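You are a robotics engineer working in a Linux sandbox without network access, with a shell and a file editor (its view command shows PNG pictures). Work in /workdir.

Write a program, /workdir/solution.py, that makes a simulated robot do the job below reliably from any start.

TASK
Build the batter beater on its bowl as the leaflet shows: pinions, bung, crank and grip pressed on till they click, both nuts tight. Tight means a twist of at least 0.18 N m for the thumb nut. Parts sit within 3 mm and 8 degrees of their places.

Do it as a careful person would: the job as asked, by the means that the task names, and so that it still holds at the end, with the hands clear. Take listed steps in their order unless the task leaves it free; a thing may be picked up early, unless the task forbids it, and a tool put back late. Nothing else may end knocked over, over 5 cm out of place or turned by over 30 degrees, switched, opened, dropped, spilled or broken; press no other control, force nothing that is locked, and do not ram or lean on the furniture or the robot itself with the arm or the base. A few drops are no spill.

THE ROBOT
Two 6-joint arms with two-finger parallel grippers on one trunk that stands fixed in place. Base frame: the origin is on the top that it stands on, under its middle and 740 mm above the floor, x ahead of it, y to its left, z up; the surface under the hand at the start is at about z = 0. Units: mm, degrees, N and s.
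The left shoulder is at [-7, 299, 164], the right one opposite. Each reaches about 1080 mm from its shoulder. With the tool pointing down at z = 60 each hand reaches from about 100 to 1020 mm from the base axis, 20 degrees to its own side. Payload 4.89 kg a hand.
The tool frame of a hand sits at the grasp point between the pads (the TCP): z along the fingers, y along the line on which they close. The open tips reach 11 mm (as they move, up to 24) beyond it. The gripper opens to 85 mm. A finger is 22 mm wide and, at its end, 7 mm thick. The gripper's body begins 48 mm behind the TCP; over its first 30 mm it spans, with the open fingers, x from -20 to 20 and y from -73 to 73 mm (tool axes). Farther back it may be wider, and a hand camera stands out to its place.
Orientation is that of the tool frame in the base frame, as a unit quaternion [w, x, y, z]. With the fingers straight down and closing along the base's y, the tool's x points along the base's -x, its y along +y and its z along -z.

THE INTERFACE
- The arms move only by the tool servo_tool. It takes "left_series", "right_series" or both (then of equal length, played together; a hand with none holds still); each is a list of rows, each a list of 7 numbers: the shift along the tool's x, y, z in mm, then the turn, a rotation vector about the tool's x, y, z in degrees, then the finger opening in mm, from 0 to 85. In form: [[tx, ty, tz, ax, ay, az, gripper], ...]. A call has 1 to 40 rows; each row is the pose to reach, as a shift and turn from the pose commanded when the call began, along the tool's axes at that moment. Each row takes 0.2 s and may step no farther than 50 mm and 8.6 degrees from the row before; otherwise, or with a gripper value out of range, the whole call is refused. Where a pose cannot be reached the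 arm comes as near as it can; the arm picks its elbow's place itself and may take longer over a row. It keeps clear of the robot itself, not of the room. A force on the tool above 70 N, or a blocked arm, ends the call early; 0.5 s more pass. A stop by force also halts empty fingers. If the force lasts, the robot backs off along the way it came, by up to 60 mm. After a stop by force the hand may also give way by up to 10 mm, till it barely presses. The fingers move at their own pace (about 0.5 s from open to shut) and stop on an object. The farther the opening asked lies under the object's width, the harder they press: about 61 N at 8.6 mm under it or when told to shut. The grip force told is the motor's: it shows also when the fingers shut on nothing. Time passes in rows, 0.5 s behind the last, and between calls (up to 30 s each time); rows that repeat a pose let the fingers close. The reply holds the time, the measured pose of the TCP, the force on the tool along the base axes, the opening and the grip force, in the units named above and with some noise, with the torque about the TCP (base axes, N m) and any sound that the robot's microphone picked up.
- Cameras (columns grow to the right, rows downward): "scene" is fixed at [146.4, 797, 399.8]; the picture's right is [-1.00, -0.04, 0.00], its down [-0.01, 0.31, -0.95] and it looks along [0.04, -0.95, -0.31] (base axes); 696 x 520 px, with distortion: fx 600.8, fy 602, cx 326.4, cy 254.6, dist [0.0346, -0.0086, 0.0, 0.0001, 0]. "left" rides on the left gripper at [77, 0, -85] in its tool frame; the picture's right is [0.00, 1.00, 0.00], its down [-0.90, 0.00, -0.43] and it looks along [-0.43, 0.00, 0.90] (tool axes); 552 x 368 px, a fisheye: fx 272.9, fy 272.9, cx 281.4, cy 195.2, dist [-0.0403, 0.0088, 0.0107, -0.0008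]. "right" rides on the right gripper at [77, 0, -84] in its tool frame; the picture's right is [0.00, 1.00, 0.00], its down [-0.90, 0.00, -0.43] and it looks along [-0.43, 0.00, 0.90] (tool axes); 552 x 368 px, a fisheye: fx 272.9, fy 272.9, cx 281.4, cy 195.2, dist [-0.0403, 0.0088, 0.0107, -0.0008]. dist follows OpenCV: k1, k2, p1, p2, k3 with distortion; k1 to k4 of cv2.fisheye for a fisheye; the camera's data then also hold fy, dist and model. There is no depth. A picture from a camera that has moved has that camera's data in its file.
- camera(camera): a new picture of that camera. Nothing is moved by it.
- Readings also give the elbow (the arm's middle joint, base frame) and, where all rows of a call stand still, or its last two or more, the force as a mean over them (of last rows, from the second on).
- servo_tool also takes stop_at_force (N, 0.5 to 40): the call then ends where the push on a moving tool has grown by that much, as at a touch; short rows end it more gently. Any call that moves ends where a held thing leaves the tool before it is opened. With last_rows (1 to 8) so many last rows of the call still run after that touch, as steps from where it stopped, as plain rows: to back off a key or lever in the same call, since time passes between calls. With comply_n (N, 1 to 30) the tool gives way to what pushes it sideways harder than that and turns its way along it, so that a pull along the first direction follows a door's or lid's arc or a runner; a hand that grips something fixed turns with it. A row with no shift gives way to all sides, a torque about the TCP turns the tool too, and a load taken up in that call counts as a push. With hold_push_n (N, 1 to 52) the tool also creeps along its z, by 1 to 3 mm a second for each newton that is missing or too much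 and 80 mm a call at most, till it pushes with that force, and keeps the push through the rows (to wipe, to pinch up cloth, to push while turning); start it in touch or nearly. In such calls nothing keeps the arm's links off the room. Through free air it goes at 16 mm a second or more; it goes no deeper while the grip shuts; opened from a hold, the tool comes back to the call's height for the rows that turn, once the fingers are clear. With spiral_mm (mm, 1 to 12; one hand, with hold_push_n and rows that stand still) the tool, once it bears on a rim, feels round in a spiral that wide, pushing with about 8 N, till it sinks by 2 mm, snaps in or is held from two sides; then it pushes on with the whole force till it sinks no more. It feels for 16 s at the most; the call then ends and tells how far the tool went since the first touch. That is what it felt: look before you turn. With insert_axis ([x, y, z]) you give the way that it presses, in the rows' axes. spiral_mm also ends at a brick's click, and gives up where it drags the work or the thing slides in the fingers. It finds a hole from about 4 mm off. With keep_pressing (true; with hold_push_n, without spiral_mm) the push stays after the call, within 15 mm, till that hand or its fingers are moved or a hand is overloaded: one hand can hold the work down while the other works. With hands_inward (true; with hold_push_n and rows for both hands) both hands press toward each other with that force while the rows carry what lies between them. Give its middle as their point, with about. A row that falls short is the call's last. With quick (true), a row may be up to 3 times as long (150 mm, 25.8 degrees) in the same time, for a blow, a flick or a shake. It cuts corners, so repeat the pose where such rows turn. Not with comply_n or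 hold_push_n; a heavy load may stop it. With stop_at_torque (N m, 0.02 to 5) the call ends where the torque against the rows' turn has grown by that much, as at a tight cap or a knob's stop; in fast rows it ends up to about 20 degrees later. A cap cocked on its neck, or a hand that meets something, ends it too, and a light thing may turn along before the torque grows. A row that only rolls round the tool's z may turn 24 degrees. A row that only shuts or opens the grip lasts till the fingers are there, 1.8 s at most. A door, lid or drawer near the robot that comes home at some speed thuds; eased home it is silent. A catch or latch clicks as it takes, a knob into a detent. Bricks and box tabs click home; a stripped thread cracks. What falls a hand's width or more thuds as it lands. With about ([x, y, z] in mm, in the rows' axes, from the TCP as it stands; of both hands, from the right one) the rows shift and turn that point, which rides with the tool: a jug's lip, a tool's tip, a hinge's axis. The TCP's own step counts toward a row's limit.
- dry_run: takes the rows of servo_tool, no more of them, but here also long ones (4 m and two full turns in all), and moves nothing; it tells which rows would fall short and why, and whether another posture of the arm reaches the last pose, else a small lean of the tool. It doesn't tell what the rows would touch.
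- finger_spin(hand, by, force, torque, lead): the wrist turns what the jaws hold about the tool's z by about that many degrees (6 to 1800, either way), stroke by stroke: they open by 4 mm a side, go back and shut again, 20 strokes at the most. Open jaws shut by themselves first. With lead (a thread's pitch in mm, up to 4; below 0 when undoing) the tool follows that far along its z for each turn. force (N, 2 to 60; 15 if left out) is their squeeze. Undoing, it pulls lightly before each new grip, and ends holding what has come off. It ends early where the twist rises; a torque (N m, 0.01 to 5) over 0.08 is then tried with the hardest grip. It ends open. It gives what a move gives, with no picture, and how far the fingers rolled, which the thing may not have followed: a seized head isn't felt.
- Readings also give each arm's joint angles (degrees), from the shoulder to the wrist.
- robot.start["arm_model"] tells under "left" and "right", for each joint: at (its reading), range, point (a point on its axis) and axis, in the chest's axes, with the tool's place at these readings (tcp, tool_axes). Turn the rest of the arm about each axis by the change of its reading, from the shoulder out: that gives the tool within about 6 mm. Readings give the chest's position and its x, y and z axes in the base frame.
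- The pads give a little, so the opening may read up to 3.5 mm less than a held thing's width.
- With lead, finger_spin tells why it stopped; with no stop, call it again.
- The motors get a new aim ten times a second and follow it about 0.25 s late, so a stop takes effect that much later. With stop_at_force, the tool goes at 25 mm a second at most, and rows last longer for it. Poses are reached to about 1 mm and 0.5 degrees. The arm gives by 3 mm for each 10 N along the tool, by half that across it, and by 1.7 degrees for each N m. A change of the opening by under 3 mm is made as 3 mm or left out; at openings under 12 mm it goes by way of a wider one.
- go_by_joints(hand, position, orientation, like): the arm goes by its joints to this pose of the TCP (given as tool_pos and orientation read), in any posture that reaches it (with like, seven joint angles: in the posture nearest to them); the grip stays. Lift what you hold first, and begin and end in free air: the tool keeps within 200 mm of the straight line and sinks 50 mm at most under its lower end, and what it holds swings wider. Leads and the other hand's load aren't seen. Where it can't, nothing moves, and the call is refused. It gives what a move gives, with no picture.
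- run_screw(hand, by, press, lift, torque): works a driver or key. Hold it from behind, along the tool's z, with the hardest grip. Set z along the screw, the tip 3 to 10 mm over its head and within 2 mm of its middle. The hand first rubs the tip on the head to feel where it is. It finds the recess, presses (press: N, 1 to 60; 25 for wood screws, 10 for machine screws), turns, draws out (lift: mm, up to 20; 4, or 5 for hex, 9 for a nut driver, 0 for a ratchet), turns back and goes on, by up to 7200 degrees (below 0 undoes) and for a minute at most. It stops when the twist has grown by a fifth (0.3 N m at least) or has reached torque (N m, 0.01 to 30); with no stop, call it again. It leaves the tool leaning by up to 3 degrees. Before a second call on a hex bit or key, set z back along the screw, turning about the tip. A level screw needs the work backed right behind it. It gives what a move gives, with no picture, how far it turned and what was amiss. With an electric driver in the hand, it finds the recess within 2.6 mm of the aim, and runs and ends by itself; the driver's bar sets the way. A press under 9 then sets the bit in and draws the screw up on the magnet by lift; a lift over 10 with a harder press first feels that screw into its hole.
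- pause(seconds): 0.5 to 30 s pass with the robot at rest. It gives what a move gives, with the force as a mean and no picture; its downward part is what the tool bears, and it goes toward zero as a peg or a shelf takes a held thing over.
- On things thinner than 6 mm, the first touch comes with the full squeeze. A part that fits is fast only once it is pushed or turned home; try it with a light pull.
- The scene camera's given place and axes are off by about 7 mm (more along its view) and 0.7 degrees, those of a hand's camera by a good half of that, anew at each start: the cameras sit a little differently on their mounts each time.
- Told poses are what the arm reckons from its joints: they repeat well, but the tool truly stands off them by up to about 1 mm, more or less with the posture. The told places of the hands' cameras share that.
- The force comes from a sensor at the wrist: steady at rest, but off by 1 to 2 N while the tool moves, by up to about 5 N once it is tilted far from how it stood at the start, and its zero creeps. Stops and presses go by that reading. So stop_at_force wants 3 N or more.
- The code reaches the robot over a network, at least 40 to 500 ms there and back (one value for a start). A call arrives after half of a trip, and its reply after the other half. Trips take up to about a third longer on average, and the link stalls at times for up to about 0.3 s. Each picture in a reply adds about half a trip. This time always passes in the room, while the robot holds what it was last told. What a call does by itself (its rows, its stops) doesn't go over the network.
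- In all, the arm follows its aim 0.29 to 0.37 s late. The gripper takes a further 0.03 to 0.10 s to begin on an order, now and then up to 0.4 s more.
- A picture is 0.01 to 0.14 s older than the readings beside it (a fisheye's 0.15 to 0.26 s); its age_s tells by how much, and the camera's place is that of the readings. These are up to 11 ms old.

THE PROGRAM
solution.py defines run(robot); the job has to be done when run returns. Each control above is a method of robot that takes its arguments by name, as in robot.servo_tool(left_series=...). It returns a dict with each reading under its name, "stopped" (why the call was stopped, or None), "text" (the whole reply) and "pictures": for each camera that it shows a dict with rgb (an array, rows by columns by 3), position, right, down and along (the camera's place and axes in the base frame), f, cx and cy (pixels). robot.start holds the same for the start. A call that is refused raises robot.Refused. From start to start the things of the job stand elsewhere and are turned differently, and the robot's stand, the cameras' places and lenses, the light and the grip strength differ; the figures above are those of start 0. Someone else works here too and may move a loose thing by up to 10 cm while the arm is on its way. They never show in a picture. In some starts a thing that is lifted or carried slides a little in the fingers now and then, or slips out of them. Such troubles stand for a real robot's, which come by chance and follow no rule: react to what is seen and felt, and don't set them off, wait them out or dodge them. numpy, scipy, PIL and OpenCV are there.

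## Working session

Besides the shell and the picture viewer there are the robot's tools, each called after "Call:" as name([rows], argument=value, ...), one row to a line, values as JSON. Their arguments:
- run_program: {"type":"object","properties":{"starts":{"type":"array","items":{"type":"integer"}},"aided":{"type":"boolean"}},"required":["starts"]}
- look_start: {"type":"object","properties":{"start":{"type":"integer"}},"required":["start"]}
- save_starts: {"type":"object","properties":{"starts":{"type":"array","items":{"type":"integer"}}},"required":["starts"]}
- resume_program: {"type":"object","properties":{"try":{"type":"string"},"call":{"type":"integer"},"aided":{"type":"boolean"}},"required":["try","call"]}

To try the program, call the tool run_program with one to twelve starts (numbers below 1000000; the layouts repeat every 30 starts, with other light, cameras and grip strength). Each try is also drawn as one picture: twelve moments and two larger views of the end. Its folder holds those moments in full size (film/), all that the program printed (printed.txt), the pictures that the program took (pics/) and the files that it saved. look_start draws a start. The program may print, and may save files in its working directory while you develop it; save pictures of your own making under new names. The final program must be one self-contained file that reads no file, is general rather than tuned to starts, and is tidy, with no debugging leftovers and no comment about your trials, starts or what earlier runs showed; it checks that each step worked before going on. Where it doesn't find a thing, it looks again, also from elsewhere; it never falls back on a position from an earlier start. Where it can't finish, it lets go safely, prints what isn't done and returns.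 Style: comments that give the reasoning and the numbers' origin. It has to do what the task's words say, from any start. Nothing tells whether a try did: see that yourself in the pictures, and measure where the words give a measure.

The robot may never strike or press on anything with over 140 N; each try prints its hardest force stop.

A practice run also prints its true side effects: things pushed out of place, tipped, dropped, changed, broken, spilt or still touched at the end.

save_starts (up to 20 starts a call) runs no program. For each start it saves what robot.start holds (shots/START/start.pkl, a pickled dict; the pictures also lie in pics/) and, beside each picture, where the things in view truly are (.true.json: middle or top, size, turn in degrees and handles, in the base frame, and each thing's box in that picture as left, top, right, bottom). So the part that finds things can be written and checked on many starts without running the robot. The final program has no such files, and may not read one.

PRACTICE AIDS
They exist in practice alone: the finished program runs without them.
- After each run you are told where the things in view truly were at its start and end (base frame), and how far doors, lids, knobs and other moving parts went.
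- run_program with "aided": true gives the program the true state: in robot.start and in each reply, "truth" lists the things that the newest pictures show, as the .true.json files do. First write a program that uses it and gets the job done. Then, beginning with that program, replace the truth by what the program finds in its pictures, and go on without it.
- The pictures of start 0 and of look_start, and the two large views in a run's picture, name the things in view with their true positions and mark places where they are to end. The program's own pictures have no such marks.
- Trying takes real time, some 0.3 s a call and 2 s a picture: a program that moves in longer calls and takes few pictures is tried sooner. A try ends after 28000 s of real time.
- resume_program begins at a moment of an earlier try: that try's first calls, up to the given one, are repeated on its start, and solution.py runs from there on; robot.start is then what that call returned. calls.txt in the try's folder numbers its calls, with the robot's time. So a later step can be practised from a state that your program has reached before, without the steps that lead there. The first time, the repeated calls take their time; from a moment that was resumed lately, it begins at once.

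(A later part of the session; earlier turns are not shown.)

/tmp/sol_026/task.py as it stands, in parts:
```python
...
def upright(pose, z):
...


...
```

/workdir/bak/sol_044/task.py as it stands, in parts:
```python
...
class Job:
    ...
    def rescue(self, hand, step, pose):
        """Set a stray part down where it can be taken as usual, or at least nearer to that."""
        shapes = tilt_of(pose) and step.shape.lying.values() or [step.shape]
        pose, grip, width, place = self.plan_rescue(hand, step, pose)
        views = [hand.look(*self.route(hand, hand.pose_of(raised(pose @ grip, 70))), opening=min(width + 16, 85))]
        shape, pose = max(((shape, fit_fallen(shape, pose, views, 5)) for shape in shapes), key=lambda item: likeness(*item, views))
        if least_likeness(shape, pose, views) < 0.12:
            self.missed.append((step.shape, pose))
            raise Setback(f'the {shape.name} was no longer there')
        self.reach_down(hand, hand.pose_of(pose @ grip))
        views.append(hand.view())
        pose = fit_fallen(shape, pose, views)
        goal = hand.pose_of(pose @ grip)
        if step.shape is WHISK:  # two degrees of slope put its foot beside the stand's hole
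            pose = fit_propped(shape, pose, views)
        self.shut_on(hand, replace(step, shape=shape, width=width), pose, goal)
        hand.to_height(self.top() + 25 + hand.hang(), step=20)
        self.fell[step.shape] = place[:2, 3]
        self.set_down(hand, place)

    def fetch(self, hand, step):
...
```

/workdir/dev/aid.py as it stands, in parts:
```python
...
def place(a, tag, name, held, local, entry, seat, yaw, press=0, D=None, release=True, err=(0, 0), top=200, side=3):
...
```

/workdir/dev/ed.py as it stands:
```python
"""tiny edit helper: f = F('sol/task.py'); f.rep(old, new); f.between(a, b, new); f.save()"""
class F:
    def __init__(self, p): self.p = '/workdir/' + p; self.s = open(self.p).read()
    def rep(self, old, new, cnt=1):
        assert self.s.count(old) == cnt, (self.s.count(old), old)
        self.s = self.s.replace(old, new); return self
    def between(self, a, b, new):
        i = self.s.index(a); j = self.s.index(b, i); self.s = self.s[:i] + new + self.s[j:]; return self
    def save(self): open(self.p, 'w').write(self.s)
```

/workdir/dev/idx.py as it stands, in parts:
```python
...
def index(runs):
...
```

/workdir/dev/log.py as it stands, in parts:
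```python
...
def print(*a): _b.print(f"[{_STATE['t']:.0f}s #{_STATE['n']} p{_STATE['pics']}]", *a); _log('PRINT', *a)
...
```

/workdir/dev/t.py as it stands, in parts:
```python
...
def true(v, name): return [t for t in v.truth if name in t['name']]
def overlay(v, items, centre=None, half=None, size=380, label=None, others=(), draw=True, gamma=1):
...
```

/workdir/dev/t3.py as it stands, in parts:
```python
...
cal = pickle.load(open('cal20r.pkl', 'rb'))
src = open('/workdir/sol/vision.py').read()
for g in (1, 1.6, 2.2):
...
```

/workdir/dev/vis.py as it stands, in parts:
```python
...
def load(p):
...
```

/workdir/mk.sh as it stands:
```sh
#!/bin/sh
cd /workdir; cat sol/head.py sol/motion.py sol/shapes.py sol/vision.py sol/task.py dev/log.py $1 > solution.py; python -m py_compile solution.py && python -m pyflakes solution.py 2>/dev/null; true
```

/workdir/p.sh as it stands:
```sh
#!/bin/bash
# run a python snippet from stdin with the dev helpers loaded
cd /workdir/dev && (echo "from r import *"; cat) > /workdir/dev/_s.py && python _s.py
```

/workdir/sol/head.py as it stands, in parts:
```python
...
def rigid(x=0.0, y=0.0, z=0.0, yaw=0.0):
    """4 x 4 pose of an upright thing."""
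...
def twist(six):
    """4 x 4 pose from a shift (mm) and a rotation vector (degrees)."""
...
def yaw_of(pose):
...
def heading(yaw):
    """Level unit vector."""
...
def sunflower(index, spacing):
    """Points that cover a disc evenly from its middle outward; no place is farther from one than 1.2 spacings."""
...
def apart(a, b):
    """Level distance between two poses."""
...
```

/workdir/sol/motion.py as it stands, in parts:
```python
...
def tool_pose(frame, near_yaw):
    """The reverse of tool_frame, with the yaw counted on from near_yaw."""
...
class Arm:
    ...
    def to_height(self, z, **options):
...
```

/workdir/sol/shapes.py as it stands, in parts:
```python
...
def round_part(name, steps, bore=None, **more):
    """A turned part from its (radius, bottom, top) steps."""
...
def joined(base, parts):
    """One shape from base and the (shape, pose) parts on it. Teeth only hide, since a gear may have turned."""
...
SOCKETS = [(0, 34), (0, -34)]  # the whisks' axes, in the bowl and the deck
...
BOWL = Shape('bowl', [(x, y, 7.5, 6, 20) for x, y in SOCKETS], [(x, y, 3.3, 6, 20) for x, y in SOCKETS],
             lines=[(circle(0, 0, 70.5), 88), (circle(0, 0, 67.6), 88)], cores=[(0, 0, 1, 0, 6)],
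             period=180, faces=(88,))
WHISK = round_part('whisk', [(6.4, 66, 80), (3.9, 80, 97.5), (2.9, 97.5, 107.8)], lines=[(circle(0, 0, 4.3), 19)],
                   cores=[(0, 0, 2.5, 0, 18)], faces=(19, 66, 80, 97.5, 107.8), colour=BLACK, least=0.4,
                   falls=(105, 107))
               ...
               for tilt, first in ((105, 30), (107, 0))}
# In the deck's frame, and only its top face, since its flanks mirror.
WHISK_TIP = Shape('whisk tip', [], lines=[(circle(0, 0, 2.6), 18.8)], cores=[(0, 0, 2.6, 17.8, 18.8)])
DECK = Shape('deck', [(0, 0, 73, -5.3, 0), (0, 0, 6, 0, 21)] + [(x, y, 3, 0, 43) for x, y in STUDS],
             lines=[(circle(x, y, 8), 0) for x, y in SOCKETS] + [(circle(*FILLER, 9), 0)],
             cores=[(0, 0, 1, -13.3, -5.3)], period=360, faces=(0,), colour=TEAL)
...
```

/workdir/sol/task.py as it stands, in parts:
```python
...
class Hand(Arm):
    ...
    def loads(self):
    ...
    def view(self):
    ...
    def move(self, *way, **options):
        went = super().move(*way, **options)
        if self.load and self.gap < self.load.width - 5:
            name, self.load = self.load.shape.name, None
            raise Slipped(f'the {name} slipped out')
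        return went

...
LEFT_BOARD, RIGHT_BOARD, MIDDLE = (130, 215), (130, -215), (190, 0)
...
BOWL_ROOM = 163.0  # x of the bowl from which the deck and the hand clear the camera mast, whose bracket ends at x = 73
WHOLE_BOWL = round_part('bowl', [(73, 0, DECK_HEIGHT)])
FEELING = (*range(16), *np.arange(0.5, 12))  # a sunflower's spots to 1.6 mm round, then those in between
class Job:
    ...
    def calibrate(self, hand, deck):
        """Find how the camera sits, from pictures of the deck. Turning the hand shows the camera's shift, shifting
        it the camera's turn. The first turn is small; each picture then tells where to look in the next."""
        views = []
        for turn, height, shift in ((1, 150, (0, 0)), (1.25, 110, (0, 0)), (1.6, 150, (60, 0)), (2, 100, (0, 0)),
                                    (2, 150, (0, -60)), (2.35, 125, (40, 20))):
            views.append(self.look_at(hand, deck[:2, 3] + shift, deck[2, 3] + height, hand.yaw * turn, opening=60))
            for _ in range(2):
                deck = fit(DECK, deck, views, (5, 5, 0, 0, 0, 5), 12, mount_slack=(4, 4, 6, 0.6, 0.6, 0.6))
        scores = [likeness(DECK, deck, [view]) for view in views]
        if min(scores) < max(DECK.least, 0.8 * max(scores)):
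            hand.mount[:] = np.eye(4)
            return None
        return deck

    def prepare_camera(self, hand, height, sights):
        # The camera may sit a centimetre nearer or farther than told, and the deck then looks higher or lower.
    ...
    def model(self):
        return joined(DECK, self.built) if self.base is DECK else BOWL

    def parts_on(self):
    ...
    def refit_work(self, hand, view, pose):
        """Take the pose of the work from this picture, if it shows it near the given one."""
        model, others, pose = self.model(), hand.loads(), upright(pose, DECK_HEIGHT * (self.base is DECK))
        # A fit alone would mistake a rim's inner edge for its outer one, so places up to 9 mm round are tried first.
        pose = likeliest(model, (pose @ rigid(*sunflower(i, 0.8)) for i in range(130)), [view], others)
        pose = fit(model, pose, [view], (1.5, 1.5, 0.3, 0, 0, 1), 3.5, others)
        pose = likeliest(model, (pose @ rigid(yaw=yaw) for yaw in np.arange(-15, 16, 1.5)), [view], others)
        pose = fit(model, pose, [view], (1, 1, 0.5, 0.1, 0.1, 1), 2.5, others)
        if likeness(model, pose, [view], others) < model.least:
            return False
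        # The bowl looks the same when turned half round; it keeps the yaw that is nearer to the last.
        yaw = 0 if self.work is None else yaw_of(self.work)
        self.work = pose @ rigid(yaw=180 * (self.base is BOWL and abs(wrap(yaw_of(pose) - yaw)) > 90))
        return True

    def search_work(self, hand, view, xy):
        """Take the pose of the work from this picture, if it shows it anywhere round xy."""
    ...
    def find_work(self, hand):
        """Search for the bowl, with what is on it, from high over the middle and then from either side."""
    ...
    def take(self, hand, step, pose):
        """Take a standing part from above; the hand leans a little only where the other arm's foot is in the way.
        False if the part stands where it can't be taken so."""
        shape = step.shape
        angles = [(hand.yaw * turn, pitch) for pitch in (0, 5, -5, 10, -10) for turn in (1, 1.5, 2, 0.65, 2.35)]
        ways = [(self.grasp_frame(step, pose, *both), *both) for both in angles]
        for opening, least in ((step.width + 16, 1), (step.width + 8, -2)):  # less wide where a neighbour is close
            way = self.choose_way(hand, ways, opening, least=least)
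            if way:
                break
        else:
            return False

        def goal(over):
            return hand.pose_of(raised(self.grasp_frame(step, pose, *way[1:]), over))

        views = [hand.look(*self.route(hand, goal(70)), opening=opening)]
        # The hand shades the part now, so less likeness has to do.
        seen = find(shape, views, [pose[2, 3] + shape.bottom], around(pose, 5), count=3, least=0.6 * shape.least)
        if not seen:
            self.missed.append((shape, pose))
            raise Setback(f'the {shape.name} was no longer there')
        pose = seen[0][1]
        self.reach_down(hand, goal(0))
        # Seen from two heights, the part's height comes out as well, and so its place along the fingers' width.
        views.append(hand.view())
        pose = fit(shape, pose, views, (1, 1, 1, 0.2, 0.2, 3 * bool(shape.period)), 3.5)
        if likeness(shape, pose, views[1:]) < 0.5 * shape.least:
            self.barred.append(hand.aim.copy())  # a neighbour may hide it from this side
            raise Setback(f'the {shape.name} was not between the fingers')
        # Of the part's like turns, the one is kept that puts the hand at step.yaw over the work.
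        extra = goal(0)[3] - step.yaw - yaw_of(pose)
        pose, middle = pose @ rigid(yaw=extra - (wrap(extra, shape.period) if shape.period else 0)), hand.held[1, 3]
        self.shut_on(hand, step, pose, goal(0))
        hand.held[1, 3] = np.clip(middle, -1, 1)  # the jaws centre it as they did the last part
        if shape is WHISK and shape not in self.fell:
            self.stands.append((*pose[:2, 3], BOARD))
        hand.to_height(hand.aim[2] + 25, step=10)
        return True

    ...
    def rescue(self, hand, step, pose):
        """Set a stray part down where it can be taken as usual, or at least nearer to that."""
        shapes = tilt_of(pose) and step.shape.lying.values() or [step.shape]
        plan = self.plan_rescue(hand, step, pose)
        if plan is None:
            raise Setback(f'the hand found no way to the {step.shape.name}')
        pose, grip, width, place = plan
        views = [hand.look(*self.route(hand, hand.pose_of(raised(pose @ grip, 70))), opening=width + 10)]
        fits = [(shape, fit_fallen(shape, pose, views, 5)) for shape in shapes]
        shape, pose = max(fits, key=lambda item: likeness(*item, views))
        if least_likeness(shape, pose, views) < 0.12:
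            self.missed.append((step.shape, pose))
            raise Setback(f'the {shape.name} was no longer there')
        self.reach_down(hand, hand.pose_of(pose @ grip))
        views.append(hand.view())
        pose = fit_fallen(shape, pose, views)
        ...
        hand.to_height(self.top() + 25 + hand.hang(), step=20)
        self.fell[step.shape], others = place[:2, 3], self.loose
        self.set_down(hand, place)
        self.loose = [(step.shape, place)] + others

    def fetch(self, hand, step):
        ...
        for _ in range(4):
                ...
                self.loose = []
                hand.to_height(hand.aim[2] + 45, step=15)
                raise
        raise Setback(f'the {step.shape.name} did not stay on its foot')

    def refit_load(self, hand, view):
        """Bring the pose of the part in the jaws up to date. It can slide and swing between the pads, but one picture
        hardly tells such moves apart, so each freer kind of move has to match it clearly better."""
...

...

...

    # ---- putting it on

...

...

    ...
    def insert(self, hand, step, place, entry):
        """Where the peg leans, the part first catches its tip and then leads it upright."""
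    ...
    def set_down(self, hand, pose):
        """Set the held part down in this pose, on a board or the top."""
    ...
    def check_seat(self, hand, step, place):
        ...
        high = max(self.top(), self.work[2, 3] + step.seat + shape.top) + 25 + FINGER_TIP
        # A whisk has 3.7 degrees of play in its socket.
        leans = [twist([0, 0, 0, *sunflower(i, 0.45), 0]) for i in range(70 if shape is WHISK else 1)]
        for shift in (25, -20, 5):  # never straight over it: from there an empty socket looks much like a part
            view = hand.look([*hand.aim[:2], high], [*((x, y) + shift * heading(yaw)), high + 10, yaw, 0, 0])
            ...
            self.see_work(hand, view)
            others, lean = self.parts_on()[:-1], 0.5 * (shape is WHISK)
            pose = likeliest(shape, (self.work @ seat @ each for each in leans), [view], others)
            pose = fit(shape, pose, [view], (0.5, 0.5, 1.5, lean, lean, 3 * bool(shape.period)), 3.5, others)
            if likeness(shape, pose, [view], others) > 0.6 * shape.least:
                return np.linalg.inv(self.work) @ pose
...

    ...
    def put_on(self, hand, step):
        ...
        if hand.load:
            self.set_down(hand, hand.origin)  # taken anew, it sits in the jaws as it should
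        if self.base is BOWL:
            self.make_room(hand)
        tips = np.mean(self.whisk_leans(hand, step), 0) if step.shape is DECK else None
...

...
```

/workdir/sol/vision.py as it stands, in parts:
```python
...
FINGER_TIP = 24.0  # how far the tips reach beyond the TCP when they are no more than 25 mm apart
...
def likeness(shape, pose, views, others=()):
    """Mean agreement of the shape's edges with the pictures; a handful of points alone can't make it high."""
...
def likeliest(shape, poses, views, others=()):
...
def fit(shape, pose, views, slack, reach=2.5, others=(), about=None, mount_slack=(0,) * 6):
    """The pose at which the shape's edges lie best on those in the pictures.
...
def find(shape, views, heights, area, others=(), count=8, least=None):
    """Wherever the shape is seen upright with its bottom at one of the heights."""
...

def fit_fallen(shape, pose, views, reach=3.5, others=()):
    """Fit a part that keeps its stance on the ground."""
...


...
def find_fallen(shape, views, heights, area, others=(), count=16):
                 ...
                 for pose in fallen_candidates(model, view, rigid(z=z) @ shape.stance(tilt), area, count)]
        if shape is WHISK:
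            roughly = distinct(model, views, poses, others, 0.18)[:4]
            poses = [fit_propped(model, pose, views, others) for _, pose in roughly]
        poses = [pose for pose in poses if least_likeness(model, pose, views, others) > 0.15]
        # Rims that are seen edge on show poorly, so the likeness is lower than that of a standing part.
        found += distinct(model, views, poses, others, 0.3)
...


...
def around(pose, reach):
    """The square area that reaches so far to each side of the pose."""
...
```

```bash
cd /workdir/dev && python - <<'E'
from ed import F
f=F('sol/task.py')
f.between('''        # A fit alone would mistake''','''        # The bowl looks the same when''','''        for _ in range(2):
            # A fit alone would take a rim's inner edge for its outer one, so places up to 6 mm round are tried first.
            pose = likeliest(model, (pose @ rigid(*sunflower(i, 0.8)) for i in range(60)), [view], others)
            pose = fit(model, pose, [view], (2, 2, 0, 0, 0, 1), 3.5, others)
            pose = likeliest(model, (pose @ rigid(yaw=yaw) for yaw in np.arange(-15, 16, 1.5)), [view], others)
        pose = fit(model, pose, [view], (1, 1, 0.5, 0.1, 0.1, 1), 2.5, others)
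        if likeness(model, pose, [view], others) < WORK_SEEN:
            return False
''')
f.rep('''        return joined(DECK, self.built) if self.base is DECK else BOWL
''','''        return joined(self.base, [(WHISK_HUB if shape is WHISK else shape, pose) for shape, pose in self.built])
''')
f.rep('''WHOLE_BOWL = ''','''WORK_SEEN = 0.35  # likeness; the work has over 0.5 where it stands, and under 0.25 by chance
WHOLE_BOWL = ''')
f.save()
f=F('sol/shapes.py')
f.rep('''# In the deck's frame, and only its top face''','''WHISK_HUB = round_part('whisk hub', [(4.3, 18.5, 19)])  # where the wires meet: it stays put when the whisk leans
# In the deck's frame, and only its top face''')
f.save()
E
cd .. && time ./p.sh <<'E'
from idx import *
import collections
I=[x for x in index([41,60,62]) if any(y.startswith('* work') for y in x['nxt']) and x['step'][:4] in('whis','deck')]
res=collections.defaultdict(list)
for x in I:
    v=rv(x['run'],x['start'],x['n'])
    if v.d['base']!='bowl' or not true(v,'bowl') or (true(v,'deck') and true(v,'deck')[0]['centre'][2]>100 and not v.load): continue
    j,h=mk(v); t=true(v,'bowl')[0]; o=h.loads()
    if x['sec']=='insert' and x['step'][:4]=='whis': j.built=j.built+[(WHISK,rigid(*SOCKETS[len(j.built)],4.5))]
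    if not j.built: continue
    row=[]
    for M in (BOWL,j.model()):
        T=rigid(*t['centre'][:2],0,t['yaw']+90)
        P=fit(M,T,[v],(1,1,.5,.1,.1,1),2.5,o)
        ys=np.arange(-90,90,1.5); ls=np.array([likeness(M,P@rigid(yaw=y),[v],o) for y in ys])
        row+=[ls[abs(ys)<4].max(),ls[abs(ys)<4].max()-ls[abs(ys)>6].max(),apart(P,T),yaw_of(P)-yaw_of(T)]
    res[(x['step'],x['sec'] if x['sec']!='approach' else f"approach{x['k']%2}",bool(o))].append(row)
for k,r in res.items():
    r=np.array(r); print(k,len(r),'like min',r[:,[0,4]].min(0),'margin',r[:,[1,5]].min(0),'xy',r[:,[2,6]].mean(0),'yaw rms',np.sqrt((r[:,[3,7]]**2).mean(0)))
E
```

```text
('whisk (0, -34)', 'approach0', True) 24 like min [0.59 0.58] margin [0.13 0.12] xy [0.55 0.56] yaw rms [0.53 0.54]
('whisk (0, -34)', 'approach1', True) 24 like min [0.58 0.58] margin [0.07 0.07] xy [0.64 0.64] yaw rms [0.53 0.53]
('whisk (0, -34)', 'insert', False) 24 like min [0.53 0.57] margin [0.03 0.07] xy [0.61 0.61] yaw rms [0.37 0.34]
('deck (0, 0)', 'insert', False) 11 like min [0.58 0.61] margin [0.02 0.04] xy [0.65 0.64] yaw rms [0.27 0.31]
('deck (0, 0)', 'take', True) 33 like min [0.46 0.46] margin [-0.02  0.03] xy [1.26 1.21] yaw rms [0.45 0.42]
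('whisk (0, 34)', 'insert', False) 24 like min [0.67 0.7 ] margin [0.11 0.12] xy [0.51 0.52] yaw rms [0.29 0.3 ]
('deck (0, 0)', 'make_room', False) 25 like min [0.55 0.6 ] margin [0.01 0.08] xy [0.42 0.42] yaw rms [0.43 0.4 ]
('deck (0, 0)', 'search_work', False) 2 like min [0.55 0.61] margin [0.06 0.12] xy [0.33 0.26] yaw rms [0.43 0.3 ]
real	0m35.620s
user	0m35.631s
sys	0m0.122s
```

```bash
cd /workdir/dev && python - <<'E'
from ed import F
f=F('sol/shapes.py')
f.rep("             period=180, faces=(88,))","             period=180, faces=(88,), least=0.4)")
f.save()
f=F('sol/vision.py')
f.rep('''def fit_fallen(''','''def fit_leaning(shape, pose, views, pivot, others=()):
    """A whisk leans by up to 4 degrees in a socket and 7 in its stand. The pose has to be right at the pivot's height."""
    leans = (twist([0, 0, pivot, *sunflower(i, 0.5), 0]) @ rigid(z=-pivot) for i in range(200))
    pose = likeliest(shape, (pose @ lean for lean in leans), views, others)
    return fit(shape, pose, views, (1, 1, 1, 1, 1, 0), 3.5, others, pose @ rigid(z=pivot))


def fit_fallen(''')
f.save()
f=F('sol/task.py')
f.rep("the work has over 0.5 where it stands, and under 0.25 by chance","the work has 0.45 or more where it stands, and under 0.3 by chance")
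f.save()
E
cd .. && ./p.sh <<'E'
for s,n in ((80,27),(80,35),(80,43),(82,26),(82,34),(82,44)):
    v=rv(62,s,n); j,h=mk(v); print(j.search_work(h,v,MIDDLE),six(j.work)[[0,1,5]],true(v,'bowl')[0]['yaw']+90,end=' | ')
print()
L=rv(62,82,19); j,h=mk(L)
for n in (69,72,212,214,217,219,269):
    v=raw(61,82,n,'right',L,13); h.frame=v.tool; print(n,j.refit_work(h,v,j.work),six(j.work),'tool',tool_pose(v.tool,90))
ims=[]
sets=[[raw(61,82,n,'right',L,29) for n in ns] for ns in ((62,64),(206,208))]+[[rv(60,66,n) for n in (31,32)]]
for views in sets:
    P=rigid(*views[1].tool[:2,3],10); sc,P=find(WHISK,views[:1],[10],around(P,5),count=3,least=.24)[0]
    U=fit(WHISK,P,views,(1,1,1,.2,.2,0),3.5); print('found',round(sc,2),six(P),'\n upright',six(U),[round(likeness(WHISK,U,[x]),2) for x in views])
    for pv in (19,50,80):
        Q=fit_leaning(WHISK,P,views,pv); print(' ',pv,six(Q),[round(likeness(WHISK,Q,[x]),2) for x in views])
    ims+=[np.vstack([overlay(x,[(WHISK,Q)],size=450) for x in views])]
print(true(views[0],'whisk head'))
cv2.imwrite('/tmp/a.png',np.hstack(ims))
E
```

```text
True [166.62 -16.93   6.24] 5.0 | True [166.63 -17.14  30.33] 5.0 | True [166.81 -17.1   32.13] 5.0 | True [163.85 -16.43 -18.12] -18.0 | True [164.03 -16.49 -45.61] -18.0 | True [163.96 -16.48 -17.92] -18.0 | 
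69 True [164.27 -17.17  -0.18  -0.1    0.05 -18.79] tool [153.16 -50.3  234.3   70.66   0.12   0.06]
72 True [164.81 -16.37   0.47  -0.01   0.02 -18.72] tool [153.93 -50.17 122.    71.14   0.12   0.07]
212 True [163.61 -16.1   -0.23   0.02   0.07 -23.97] tool [155.2  -48.88 232.47  72.36   0.1    0.04]
214 True [163.46 -16.45  -0.18  -0.11   0.05 -18.73] tool [150.91 -47.89 232.29  66.87  -0.03   0.43]
217 True [163.23 -16.61  -0.43  -0.14   0.08 -18.97] tool [154.1  -48.85 231.8   72.38  -0.03   0.48]
219 True [163.89 -15.93   0.42  -0.01   0.05 -19.18] tool [153.06 -49.03 115.04  71.86   0.     0.49]
269 True [163.56 -14.14   0.14  -0.06   0.01 -19.9 ] tool [160.21 -26.1  176.71  71.86   0.13  -0.07]
found 0.58 [194.59 258.6   10.     0.     0.     0.  ] 
 upright [194.71 258.97   9.79  -0.04   0.06   0.  ] [np.float32(0.56), np.float32(0.62)]
  19 [194.66 258.93   9.77  -0.08   0.09   0.  ] [np.float32(0.56), np.float32(0.62)]
  50 [194.67 258.93   9.81  -0.06   0.08   0.  ] [np.float32(0.57), np.float32(0.62)]
  80 [194.68 258.95   9.8   -0.05   0.08   0.  ] [np.float32(0.56), np.float32(0.62)]
found 0.36 [192.47 264.23  10.     0.     0.     0.  ] 
 upright [193.23 264.29   9.83  -0.06  -0.52   0.  ] [np.float32(0.36), np.float32(0.4)]
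  19 [194.07 262.27  10.07  -1.54  -1.1    0.  ] [np.float32(0.38), np.float32(0.43)]
  50 [194.62 259.31  10.53  -3.71  -1.46   0.03] [np.float32(0.43), np.float32(0.53)]
  80 [194.88 258.04   9.82  -5.1   -1.62  -0.02] [np.float32(0.39), np.float32(0.53)]
found 0.34 [187.85 248.82  10.     0.     0.     0.  ] 
 upright [188.47 248.75   9.9   -0.08  -0.3    0.  ] [np.float32(0.33), np.float32(0.42)]
  19 [191.92 246.65   9.52  -1.92  -2.9   -0.01] [np.float32(0.44), np.float32(0.49)]
  50 [192.15 245.1   10.33  -2.83  -3.07  -0.01] [np.float32(0.48), np.float32(0.57)]
  80 [192.23 244.95  10.17  -3.05  -3.12   0.02] [np.float32(0.47), np.float32(0.58)]
[{'name': 'wire whisk head', 'centre': [189.0, 248.0, 64.0], 'size': [49.0, 44.0, 108.0], 'yaw': -86.0, 'tilt': 5, 'foot_top_z': [8.0, 120.0]}, {'name': 'wire whisk head', 'centre': [173.0, 30.0, 59.0], 'size': [49.0, 44.0, 108.0], 'yaw': -91.0, 'tilt': 0, 'foot_top_z': [5.0, 112.0]}]
```

View /tmp/a.png

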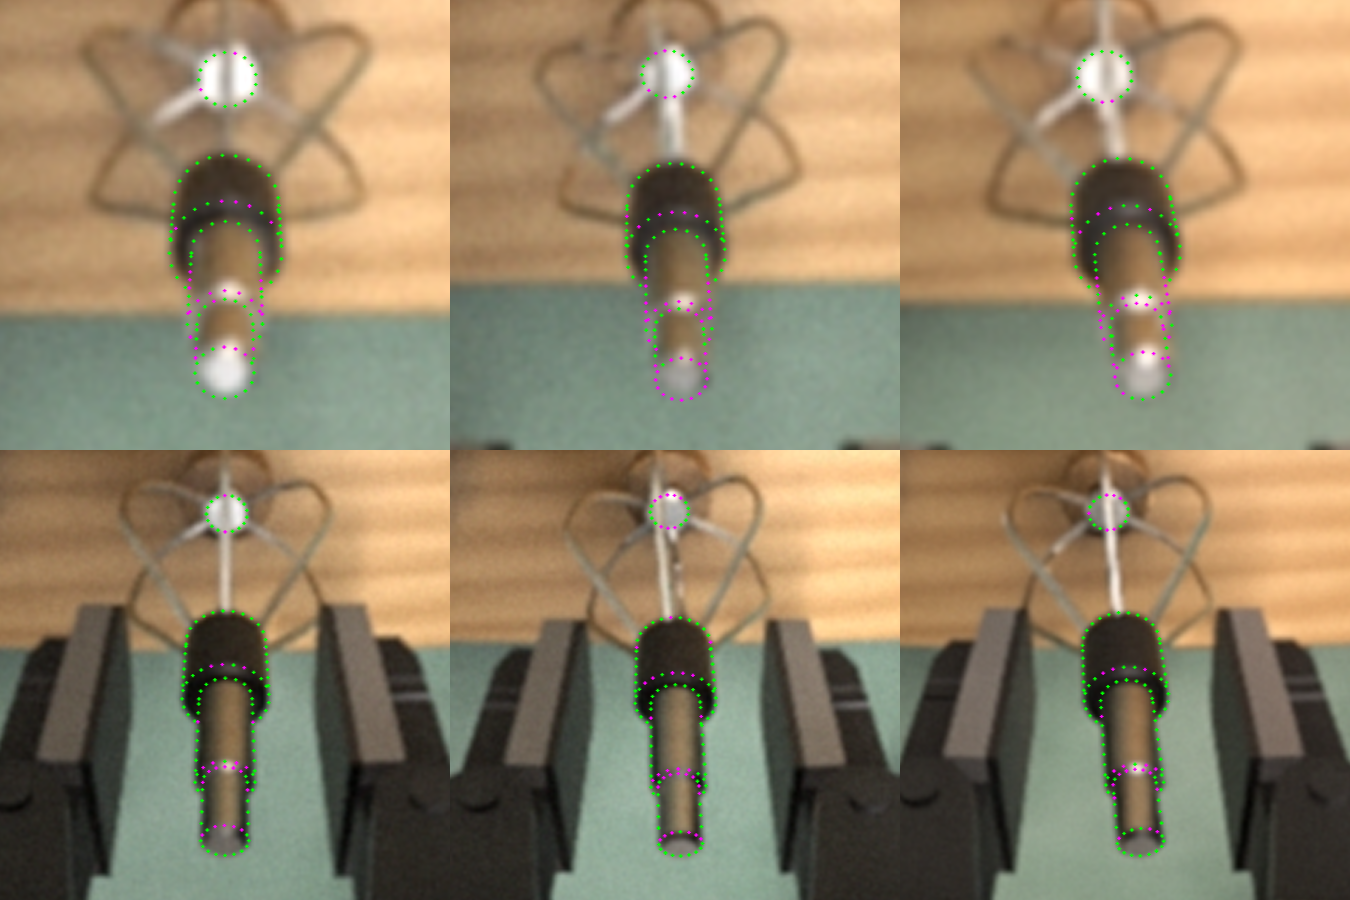

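```bash
cd /workdir/dev && python - <<'E'
from ed import F
f=F('sol/vision.py')
f.between('def fit_leaning(','def fit_fallen(','''def fit_leaning(pose, views, pivot, others=()):
    """A standing whisk leans by up to 5 degrees in its hole. The given pose has to be right at the pivot's height."""
    leans = (twist([0, 0, pivot, *sunflower(i, 0.5), 0]) @ rigid(z=-pivot) for i in range(100))
    pose = likeliest(WHISK, (pose @ lean for lean in leans), views, others)
    return fit(WHISK, pose, views, (1, 1, 1, 1, 1, 0), 3.5, others, pose @ rigid(z=pivot))


''')
f.save()
f=F('sol/task.py')
f.rep('''        if self.load and self.gap < self.load.width - 5:
''','''        if self.load and self.gap < 3:  # no part has a thinner place than the whisk's 6 mm tip
''')
f.rep('''        pose = fit(shape, pose, views, (1, 1, 1, 0.2, 0.2, 3 * bool(shape.period)), 3.5)
''','''        if shape is WHISK:
            pose = fit_leaning(pose, views, step.tips)
        else:
            pose = fit(shape, pose, views, (1, 1, 1, 0.2, 0.2, 3 * bool(shape.period)), 3.5)
''')
f.rep('''        hand.held[1, 3] = np.clip(middle, -1, 1)  # the jaws centre it as they did the last part
''','''        # The jaws right it between their faces, and centre it as they did the last part.
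        hand.held = twist([0, 0, 0, -math.degrees(hand.held[1, 2]), 0, 0]) @ hand.held
        hand.held[1, 3] = np.clip(middle, -1, 1)
''')
f.rep('''        self.fell[step.shape], others = place[:2, 3], self.loose
        self.set_down(hand, place)
        self.loose = [(step.shape, place)] + others
''','''        self.fell[step.shape] = place[:2, 3]
        self.set_down(hand, place)
''')
f.rep('''        hand.to_height(hand.aim[2] + 45, step=15)
        self.loose = []

    def check_seat''','''        hand.to_height(hand.aim[2] + 45, step=15)
        self.loose.insert(0, (self.to_do[0].shape, pose))

    def check_seat''')
f.between('''        """Bring the pose of the part in the jaws up to date.''','''    # ---- putting it on''','''        """Bring the pose of the part in the jaws up to date. It may slide along the fingers, and seldom across them
        or round. One picture hardly tells these moves apart, so each freer one has to match it clearly better."""
        shape, start = hand.load.shape, view.tool @ hand.held
        pads = view.tool @ rigid(z=FINGER_TIP - 4)
        turn = 1.5 * bool(shape.period)

        def best(acrosses, downs, swings, slack, handicap):
            poses = [pads @ twist([across, 0, down, 0, swing, 0]) @ np.linalg.inv(pads) @ start
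                     for across in acrosses for down in downs for swing in swings]
            pose = fit(shape, likeliest(shape, poses, [view]), [view], slack, about=pads)
            return likeness(shape, pose, [view]) - handicap, pose

        _, pose = max(best([0], [0], [0], (0, 0.3, 0.4, 0, 0, turn), 0),
                      best([0], np.arange(-8, shape.top - hand.load.tips), [0], (0, 0.3, 1, 0, 0, turn), 0.03),
                      best(range(-9, 10, 3), range(0, 13, 3), range(-15, 16, 3), (1.5, 0.3, 1.5, 0.5, 2, turn), 0.27),
                      key=lambda option: option[0])
        hand.held = np.linalg.inv(view.tool) @ pose

''')
f.rep('''        # A whisk has 3.7 degrees of play in its socket.
        leans = [twist([0, 0, 0, *sunflower(i, 0.45), 0]) for i in range(70 if shape is WHISK else 1)]
''','')
f.rep('''            others, lean = self.parts_on()[:-1], 0.5 * (shape is WHISK)
            pose = likeliest(shape, (self.work @ seat @ each for each in leans), [view], others)
            pose = fit(shape, pose, [view], (0.5, 0.5, 1.5, lean, lean, 3 * bool(shape.period)), 3.5, others)
''','''            *others, (_, pose) = self.parts_on()
            if shape is WHISK:
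                pose = fit_leaning(pose, [view], 0, others)
            else:
                pose = fit(shape, pose, [view], (0.5, 0.5, 1.5, 0, 0, 3 * bool(shape.period)), 3.5, others)
''')
f.rep('''            self.set_down(hand, hand.origin)  # taken anew, it sits in the jaws as it should
''','''            self.set_down(hand, hand.origin)  # taken anew, it sits in the jaws as it should
            self.find_work(hand)  # and with nothing in the way, the work shows best
''')
f.save()
E
cd ..; grep -n "origin\|to_do" sol/task.py; cat dev/rs.sh
```

```text
10:    entry: float  # height of the part's origin at which it begins to go on
13:    tips: float  # height of the fingertips over its origin
124:        self.held, self.origin = np.eye(4), None  # its pose in the tool frame, and where it was taken
198:        self.to_do = ON_BOWL + ON_DECK
265:        kinds = {step.shape for step in self.to_do if (step in ON_BOWL) == (self.base is BOWL)}
270:            room = sum(step.shape is shape for step in self.to_do) - sum(kind is shape for kind, _ in self.loose)
421:        hand.load, hand.held, hand.origin = step, np.linalg.inv(hand.frame) @ pose, pose
652:        self.loose.insert(0, (self.to_do[0].shape, pose))
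770:            self.set_down(hand, hand.origin)  # taken anew, it sits in the jaws as it should
806:            self.to_do, self.barred, self.missed = self.to_do[1:], [], []
833:                    self.set_down(hand, hand.origin)
843:        print(f'Stopped: {trouble}. Not done:', ', '.join(step.shape.name for step in job.to_do))
#!/bin/bash
# rs.sh RUN START PIC SHAPE "truth name" x y : resume test of a rescue
cd /workdir; python dev/resume.py $1 $2 $3 <<E
step = next(s for s in ON_BOWL + ON_DECK if s.shape is $4)
hand = right if step in ON_BOWL else left
job.to_do = [s for s in job.to_do if s.shape is not $4] + [step]
job.fell[$4] = np.array([$6, $7])
$8
show('before', '$5')
_sv0 = Job.survey; n = [0]
def _sv(self, *a):
    n[0] += 1
    if n[0] > 4: raise Trouble('too many surveys')
    _sv0(self, *a)
Job.survey = _sv
_sd0 = Job.set_down
def _sd(self, *a):
    _sd0(self, *a); show('set', '$5')
Job.set_down = _sd
try:
    persist(3, job.fetch, hand, step); print('FETCHED')
except Trouble as e: print('LOST', e)
show('after', '$5')
E
```

```bash
cd /workdir/dev && python - <<'E'
from ed import F
f=F('sol/vision.py')
f.between('def fit_leaning(','def fit_fallen(','''def fit_leaning(pose, views, pivot, slack, others=()):
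    """A whisk leans by up to 5 degrees in its hole. The upright pose has to be about right at the pivot's height."""
    leans = (twist([0, 0, pivot, *sunflower(i, 0.5), 0]) @ rigid(z=-pivot) for i in range(100))
    pose = likeliest(WHISK, (pose @ lean for lean in leans), views, others)
    return fit(WHISK, pose, views, (slack, slack, slack, 1, 1, 0), 3.5, others, pose @ rigid(z=pivot))


''')
f.save()
f=F('sol/task.py')
f.rep("fit_leaning(pose, views, step.tips)","fit_leaning(pose, views, step.tips, 1)")
f.rep("fit_leaning(pose, [view], 0, others)","fit_leaning(pose, [view], 0, 1, others)")
f.between('''        # The jaws right it between''','''        hand.to_height(hand.aim[2] + 25, step=10)''','''        hand.origin = upright(pose, level)
        hand.held[1, 3] = np.clip(middle, -1, 1)  # the jaws centre it as they did the last part
        if shape is WHISK:  # they change its lean, too, while its foot stays in the stand
            hand.held = np.linalg.inv(hand.frame) @ fit_leaning(hand.origin, [hand.view()], 0, 0.1)
            self.stands.append(hand.origin[:3, 3])
''')
f.rep('''        shape = step.shape
        angles =''','''        shape, level = step.shape, pose[2, 3]
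        angles =''')
f.rep("[pose[2, 3] + shape.bottom], around(pose, 5)","[level + shape.bottom], around(pose, 7)")
f.save()
E
cd .. && time ./p.sh <<'E'
from idx import *
L=rv(62,82,19)
for views,after in (([raw(61,82,n,'right',L,29) for n in (206,208)],[raw(61,82,n,'right',L,13) for n in (212,219)]),([rv(60,66,n) for n in (31,32)],[rv(60,66,33),rv(60,66,34)])):
    P=rigid(*views[1].tool[:2,3],10); sc,P=find(WHISK,views[:1],[10],around(P,5),count=3,least=.24)[0]
    Q=fit_leaning(P,views,67,1); Q=Q@rigid(yaw=-yaw_of(Q)); print('before',six(Q),'in tool',(np.linalg.inv(views[1].tool)@Q)[:3,2:].T)
    for v in after:
        H=np.linalg.inv(views[1].tool)@upright(Q,10); H[1,3]=0
        R=fit_leaning(v.tool@H,[v],0,.1); print('  after',(np.linalg.inv(v.tool)@R)[:3,2:].T.ravel(),round(likeness(WHISK,R,[v]),2))
r=[]
for x in index([41,60,62]):
    if x['step'][:4]=='whis' and x['sec']=='approach' and x['k']==0 and x['nxt'][:1] and 'held' in x['nxt'][0]:
        v=rv(x['run'],x['start'],x['n']); R=fit_leaning(v.load[1],[v],0,.1); r.append(np.r_[six(np.linalg.inv(v.load[1])@R),likeness(WHISK,R,[v])])
r=np.array(r); print(np.median(r,0),np.percentile(abs(r),90,axis=0),abs(r).max(0))
j,h=mk(L)
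for n in (69,72):
    v=raw(61,82,n,'right',L,8); h.frame=v.tool; j.refit_load(h,v); print(n,h.held[:3,2:].T.ravel(),likeness(WHISK,v.tool@h.held,[v]))
E
```

```text
before [194.86 258.33   9.96  -4.81  -1.61  -0.07] in tool [[-0.08  0.03 -1.  ]
 [ 5.95 -2.08 91.5 ]]
  after [-0.1   0.   -1.    5.96 -0.02 91.46] 0.37
  after [-0.1   0.   -1.    5.96 -0.02 91.47] 0.37
before [192.15 245.08  10.43  -2.77  -3.07  -0.07] in tool [[-0.05  0.05 -1.  ]
 [ 4.27 -3.85 91.46]]
  after [-0.07  0.   -1.    4.27 -0.04 91.88] 0.38
  after [-0.07  0.   -1.    4.28 -0.02 91.89] 0.39
[-0.01  0.01 -0.   -0.1   0.08 -0.    0.47] [0.05 0.04 0.02 0.33 0.43 0.   0.51] [0.08 0.07 0.02 0.87 1.05 0.   0.54]
69 [  0.    -0.    -1.    -0.7    0.31 116.04] 0.43974754
72 [  0.    -0.    -1.    -0.7    0.33 116.05] 0.40010586
real	0m11.871s
user	0m11.817s
sys	0m0.187s
```

```bash
cd /workdir/dev && python - <<'E'
from ed import F
f=F('sol/task.py')
f.between('''        hand.held[1, 3] = np.clip(middle, -1, 1)''','''        hand.to_height(hand.aim[2] + 25, step=10)''','''        if shape is WHISK:  # the jaws have changed its lean, while its foot stayed in the stand
            hand.held = np.linalg.inv(hand.frame) @ fit_leaning(hand.origin, [hand.view()], 0, 0.1)
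            self.stands.append(hand.origin[:3, 3])
        # The jaws right it between their faces, and centre it as they did the last part.
        hand.held = twist([0, 0, 0, -math.degrees(hand.held[1, 2]), 0, 0]) @ hand.held
        hand.held[1, 3] = np.clip(middle, -1, 1)
''')
f.save()
E
cd .. && time ./p.sh <<'E'
# margins of the other limits: take (first look, between the fingers) and the seat
from idx import *
import collections,ast
I=index([41,60,62]); res=collections.defaultdict(list); seat=collections.defaultdict(list)
for a,b in zip(I,I[1:]):
    for y in a['nxt']:
        m=re.match(r'\* seat (.*?) (\[.*?\]) like (\S+)',y)
        if m: seat[a['step']].append(float(m[3]))
    if a['sec']=='take' and a['k']==0 and b['sec']=='take' and b['k']==1:
        sh=SH[a['step'].split(' (')[0]]; views=[rv(x['run'],x['start'],x['n']) for x in (a,b)]
        P=views[1].tool@rigid(z=24); z=10
        s=find(sh,views[:1],[z],around(P,7),count=3,least=.01)
        if not s: print('none',a); continue
        sc,P=s[0]; Q=fit(sh,P,views,(1,1,1,.2,.2,3*bool(sh.period)),3.5)
        off=[find(sh,views[:1],[z],around(rigid(*(28*heading(k)))@P,7),count=3,least=.01) for k in (45,225)]
        res[sh.name].append((sc,likeness(sh,Q,views[1:]),Q[2,3]+sh.bottom-z,max([o[0][0] for o in off if o]+[0]),a['start'],a['n']))
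for k,r in res.items():
    r=np.array(r); l=SH[k].least; print(f'{k:10s}',len(r),'first',np.sort(r[:,0])[:3],'>',round(.6*l,2),'(off',r[:,3].max().round(2),') between',np.sort(r[:,1])[:4],np.median(r[:,1]).round(2),'>',.5*l,'dz',r[:,2].min().round(1),r[:,2].max().round(1),r[np.argsort(r[:,1])[:2],4:].astype(int).tolist())
for k,r in seat.items(): print(k,np.sort(r)[:3],np.median(r),'>',round(.6*SH[k.split(' (')[0]].least,2))
E
grep -h PRINT runs/04[01]*/log.txt runs/050*/log.txt runs/06*/log.txt | sort | uniq -c | sort -rn
```

```text
none {'run': 41, 'start': 54, 'n': 59, 'step': 'drive gear (0, 0)', 'sec': 'take', 'k': 0, 'nxt': []}
none {'run': 60, 'start': 72, 'n': 39, 'step': 'bush (0, 34)', 'sec': 'take', 'k': 0, 'nxt': []}
whisk      51 first [0.34 0.34 0.48] > 0.24 (off 0.13 ) between [0.27 0.42 0.54 0.56] 0.6 > 0.2 dz -0.8 0.4 [[46, 21], [66, 31]]
deck       34 first [0.66 0.67 0.67] > 0.3 (off 0.15 ) between [0.64 0.67 0.68 0.68] 0.76 > 0.25 dz 0.2 0.8 [[80, 49], [80, 58]]
bush       51 first [0.46 0.48 0.5 ] > 0.3 (off 0.16 ) between [-0.06  0.01  0.43  0.53] 0.64 > 0.25 dz -0.6 2.0 [[75, 39], [53, 44]]
bung       25 first [0.68 0.68 0.7 ] > 0.3 (off 0.2 ) between [0.62 0.63 0.65 0.66] 0.69 > 0.25 dz -0.5 0.9 [[82, 92], [69, 49]]
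washer     24 first [0.64 0.65 0.68] > 0.3 (off 0.07 ) between [0.63 0.66 0.66 0.67] 0.71 > 0.25 dz 0.8 2.7 [[55, 54], [69, 54]]
drive gear 24 first [0.55 0.56 0.57] > 0.2 (off 0.1 ) between [0.41 0.46 0.47 0.47] 0.51 > 0.165 dz -0.4 1.6 [[51, 58], [47, 66]]
pinion     48 first [0.37 0.38 0.41] > 0.18 (off 0.14 ) between [0.44 0.47 0.48 0.48] 0.6 > 0.15 dz 0.3 2.9 [[80, 104], [51, 68]]
post       49 first [0.81 0.82 0.82] > 0.3 (off 0.09 ) between [-0.03  0.59  0.6   0.62] 0.73 > 0.25 dz -1.3 0.7 [[66, 88], [85, 80]]
bridge     25 first [0.83 0.85 0.85] > 0.3 (off 0.08 ) between [0.82 0.82 0.83 0.83] 0.85 > 0.25 dz 1.1 1.7 [[53, 92], [82, 130]]
thumb nut  48 first [0.66 0.68 0.68] > 0.3 (off 0.0 ) between [0.53 0.55 0.56 0.56] 0.65 > 0.25 dz 0.5 1.7 [[53, 100], [82, 138]]
crank      24 first [0.69 0.7  0.7 ] > 0.3 (off 0.17 ) between [0.55 0.55 0.56 0.56] 0.63 > 0.25 dz 0.2 1.8 [[80, 140], [85, 106]]
grip       24 first [0.62 0.62 0.63] > 0.24 (off 0.12 ) between [0.52 0.55 0.55 0.56] 0.65 > 0.2 dz 0.5 1.9 [[74, 117], [49, 109]]
whisk (0, 34) [0.45 0.45 0.46] 0.52 > 0.24
whisk (0, -34) [0.4  0.42 0.43] 0.5 > 0.24
deck (0, 0) [0.7  0.71 0.71] 0.735 > 0.3
bush (0, 34) [0.68 0.71 0.73] 0.75 > 0.3
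bush (0, -34) [0.73 0.73 0.73] 0.76 > 0.3
bung (-40, -33) [0.83 0.83 0.83] 0.84 > 0.3
washer (0, 0) [0.42 0.42 0.45] 0.525 > 0.3
drive gear (0, 0) [0.5  0.57 0.57] 0.63 > 0.2
pinion (0, 34) [0.39 0.43 0.5 ] 0.61 > 0.18
pinion (0, -34) [0.52 0.52 0.53] 0.655 > 0.18
post (46, 0) [0.55 0.55 0.57] 0.64 > 0.3
post (-46, 0) [0.57 0.57 0.57] 0.61 > 0.3
bridge (0, 0) [0.59 0.6  0.6 ] 0.67 > 0.3
thumb nut (46, 0) [0.79 0.79 0.8 ] 0.81 > 0.3
thumb nut (-46, 0) [0.75 0.75 0.76] 0.78 > 0.3
crank (0, 0) [0.63 0.64 0.64] 0.67 > 0.3
grip (0, -48.3) [0.31 0.31 0.57] 0.67 > 0.24
bung (-40.3, -32.4) [0.81 0.81 0.82] 0.84 > 0.3
     28 PRINT The batter beater is built.
      9 PRINT Trying again: the bowl has moved.
      5 PRINT Trying again: the fingers met something on their way down.
      3 PRINT Trying again: the whisk slipped out.
      2 PRINT Trying again: the hand found no way to the whisk.
      2 PRINT Trying again: the bush was not between the fingers.
      1 PRINT Trying again: the whisk was no longer there.
      1 PRINT Trying again: the washer did not go on.
      1 PRINT Trying again: the post was not between the fingers.
      1 PRINT Trying again: the drive gear was no longer there.
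      1 PRINT Trying again: the deck slipped out.
      1 PRINT Trying again: the bush slipped out.
      1 PRINT Trying again: the bung was not between the fingers.
      1 PRINT Trying again: the bung did not go on.
      1 PRINT Trying again: the bridge slipped out.
      1 PRINT Stopped: the fingers met something on their way down. Not done: whisk, deck, bush, bush, bung, washer, drive gear, pinion, pinion, post, post, bridge, thumb nut, thumb nut, crank, grip
real	2m30.684s
user	2m29.738s
sys	0m0.536s
```

```bash
cd /workdir && time ./p.sh <<'E'
from idx import *
import collections,itertools
I=index([41,60,62]); res=collections.defaultdict(list); ims=[]
for (r,s),g in itertools.groupby(I,lambda x:(x['run'],x['start'])):
    g=list(g)
    for x in g:
        for y in x['nxt']:
            m=re.match(r'\* seat (grip|pinion|washer) (\[.*?\]) like (\S+)',y)
            if m and float(m[3])<.425:
                v=rv(r,s,x['n']); j,h=mk(v); j.refit_work(h,v,j.work); w=eval(m[2]); print(r,s,y[:150])
                ims.append(overlay(v,[(SH[m[1]],j.work@rigid(*w[:3],w[5]))],half=32,size=300))
    k=next((i for i,x in enumerate(g) if x['step']=='bush (0, 34)'),None)
    if k is None: continue
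    views=[rv(r,s,x['n']) for x in g[k:k+3]]
    for sh,P in kit(0):
        f=find(sh,views,[10],around(P,12),count=2,least=.01)
        res[sh.name].append(f[0][0] if f else -s)
for k,r in res.items(): print(k,np.sort(r)[:6],np.median(r).round(2),'>',SH[k].least)
cv2.imwrite('/tmp/a.png',np.hstack(ims))
E
```

```text
41 52 * seat washer [0.21, 0.52, 0.57, 0.0, 0.0, 0.0] like 0.42 [([164.0, -18.0, 98.0], -143.0, 0)]
60 72 * seat grip [-0.5, -48.1, 60.47, -0.0, 0.0, -0.0] like 0.31 []
60 74 * seat pinion [0.51, 34.38, 10.06, 0.0, 0.0, 0.1] like 0.39 [([170.0, 11.0, 109.0], -98.0, 1), ([63.0, -230.0, 15.0], -90.0, 0)]
60 74 * seat grip [0.16, -48.68, 60.67, -0.0, 0.0, -0.0] like 0.31 []
62 82 * seat washer [0.83, 0.31, 1.24, -0.0, 0.0, 0.0] like 0.42 [([165.0, -18.0, 98.0], -150.0, 0)]
bush [0.72 0.72 0.73 0.74 0.74 0.75] 0.76 > 0.5
pinion [0.36 0.38 0.39 0.4  0.41 0.42] 0.5 > 0.3
post [0.76 0.77 0.78 0.78 0.78 0.79] 0.84 > 0.5
thumb nut [0.78 0.79 0.79 0.8  0.8  0.8 ] 0.83 > 0.5
washer [0.78 0.79 0.79 0.79 0.79 0.8 ] 0.81 > 0.5
drive gear [0.42 0.46 0.49 0.52 0.53 0.53] 0.55 > 0.33
grip [0.55 0.59 0.6  0.61 0.62 0.63] 0.66 > 0.4
bung [0.66 0.7  0.7  0.71 0.72 0.72] 0.74 > 0.5
crank [0.68 0.69 0.7  0.7  0.7  0.7 ] 0.71 > 0.5
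real	0m33.383s
user	0m39.729s
sys	0m0.487s
```

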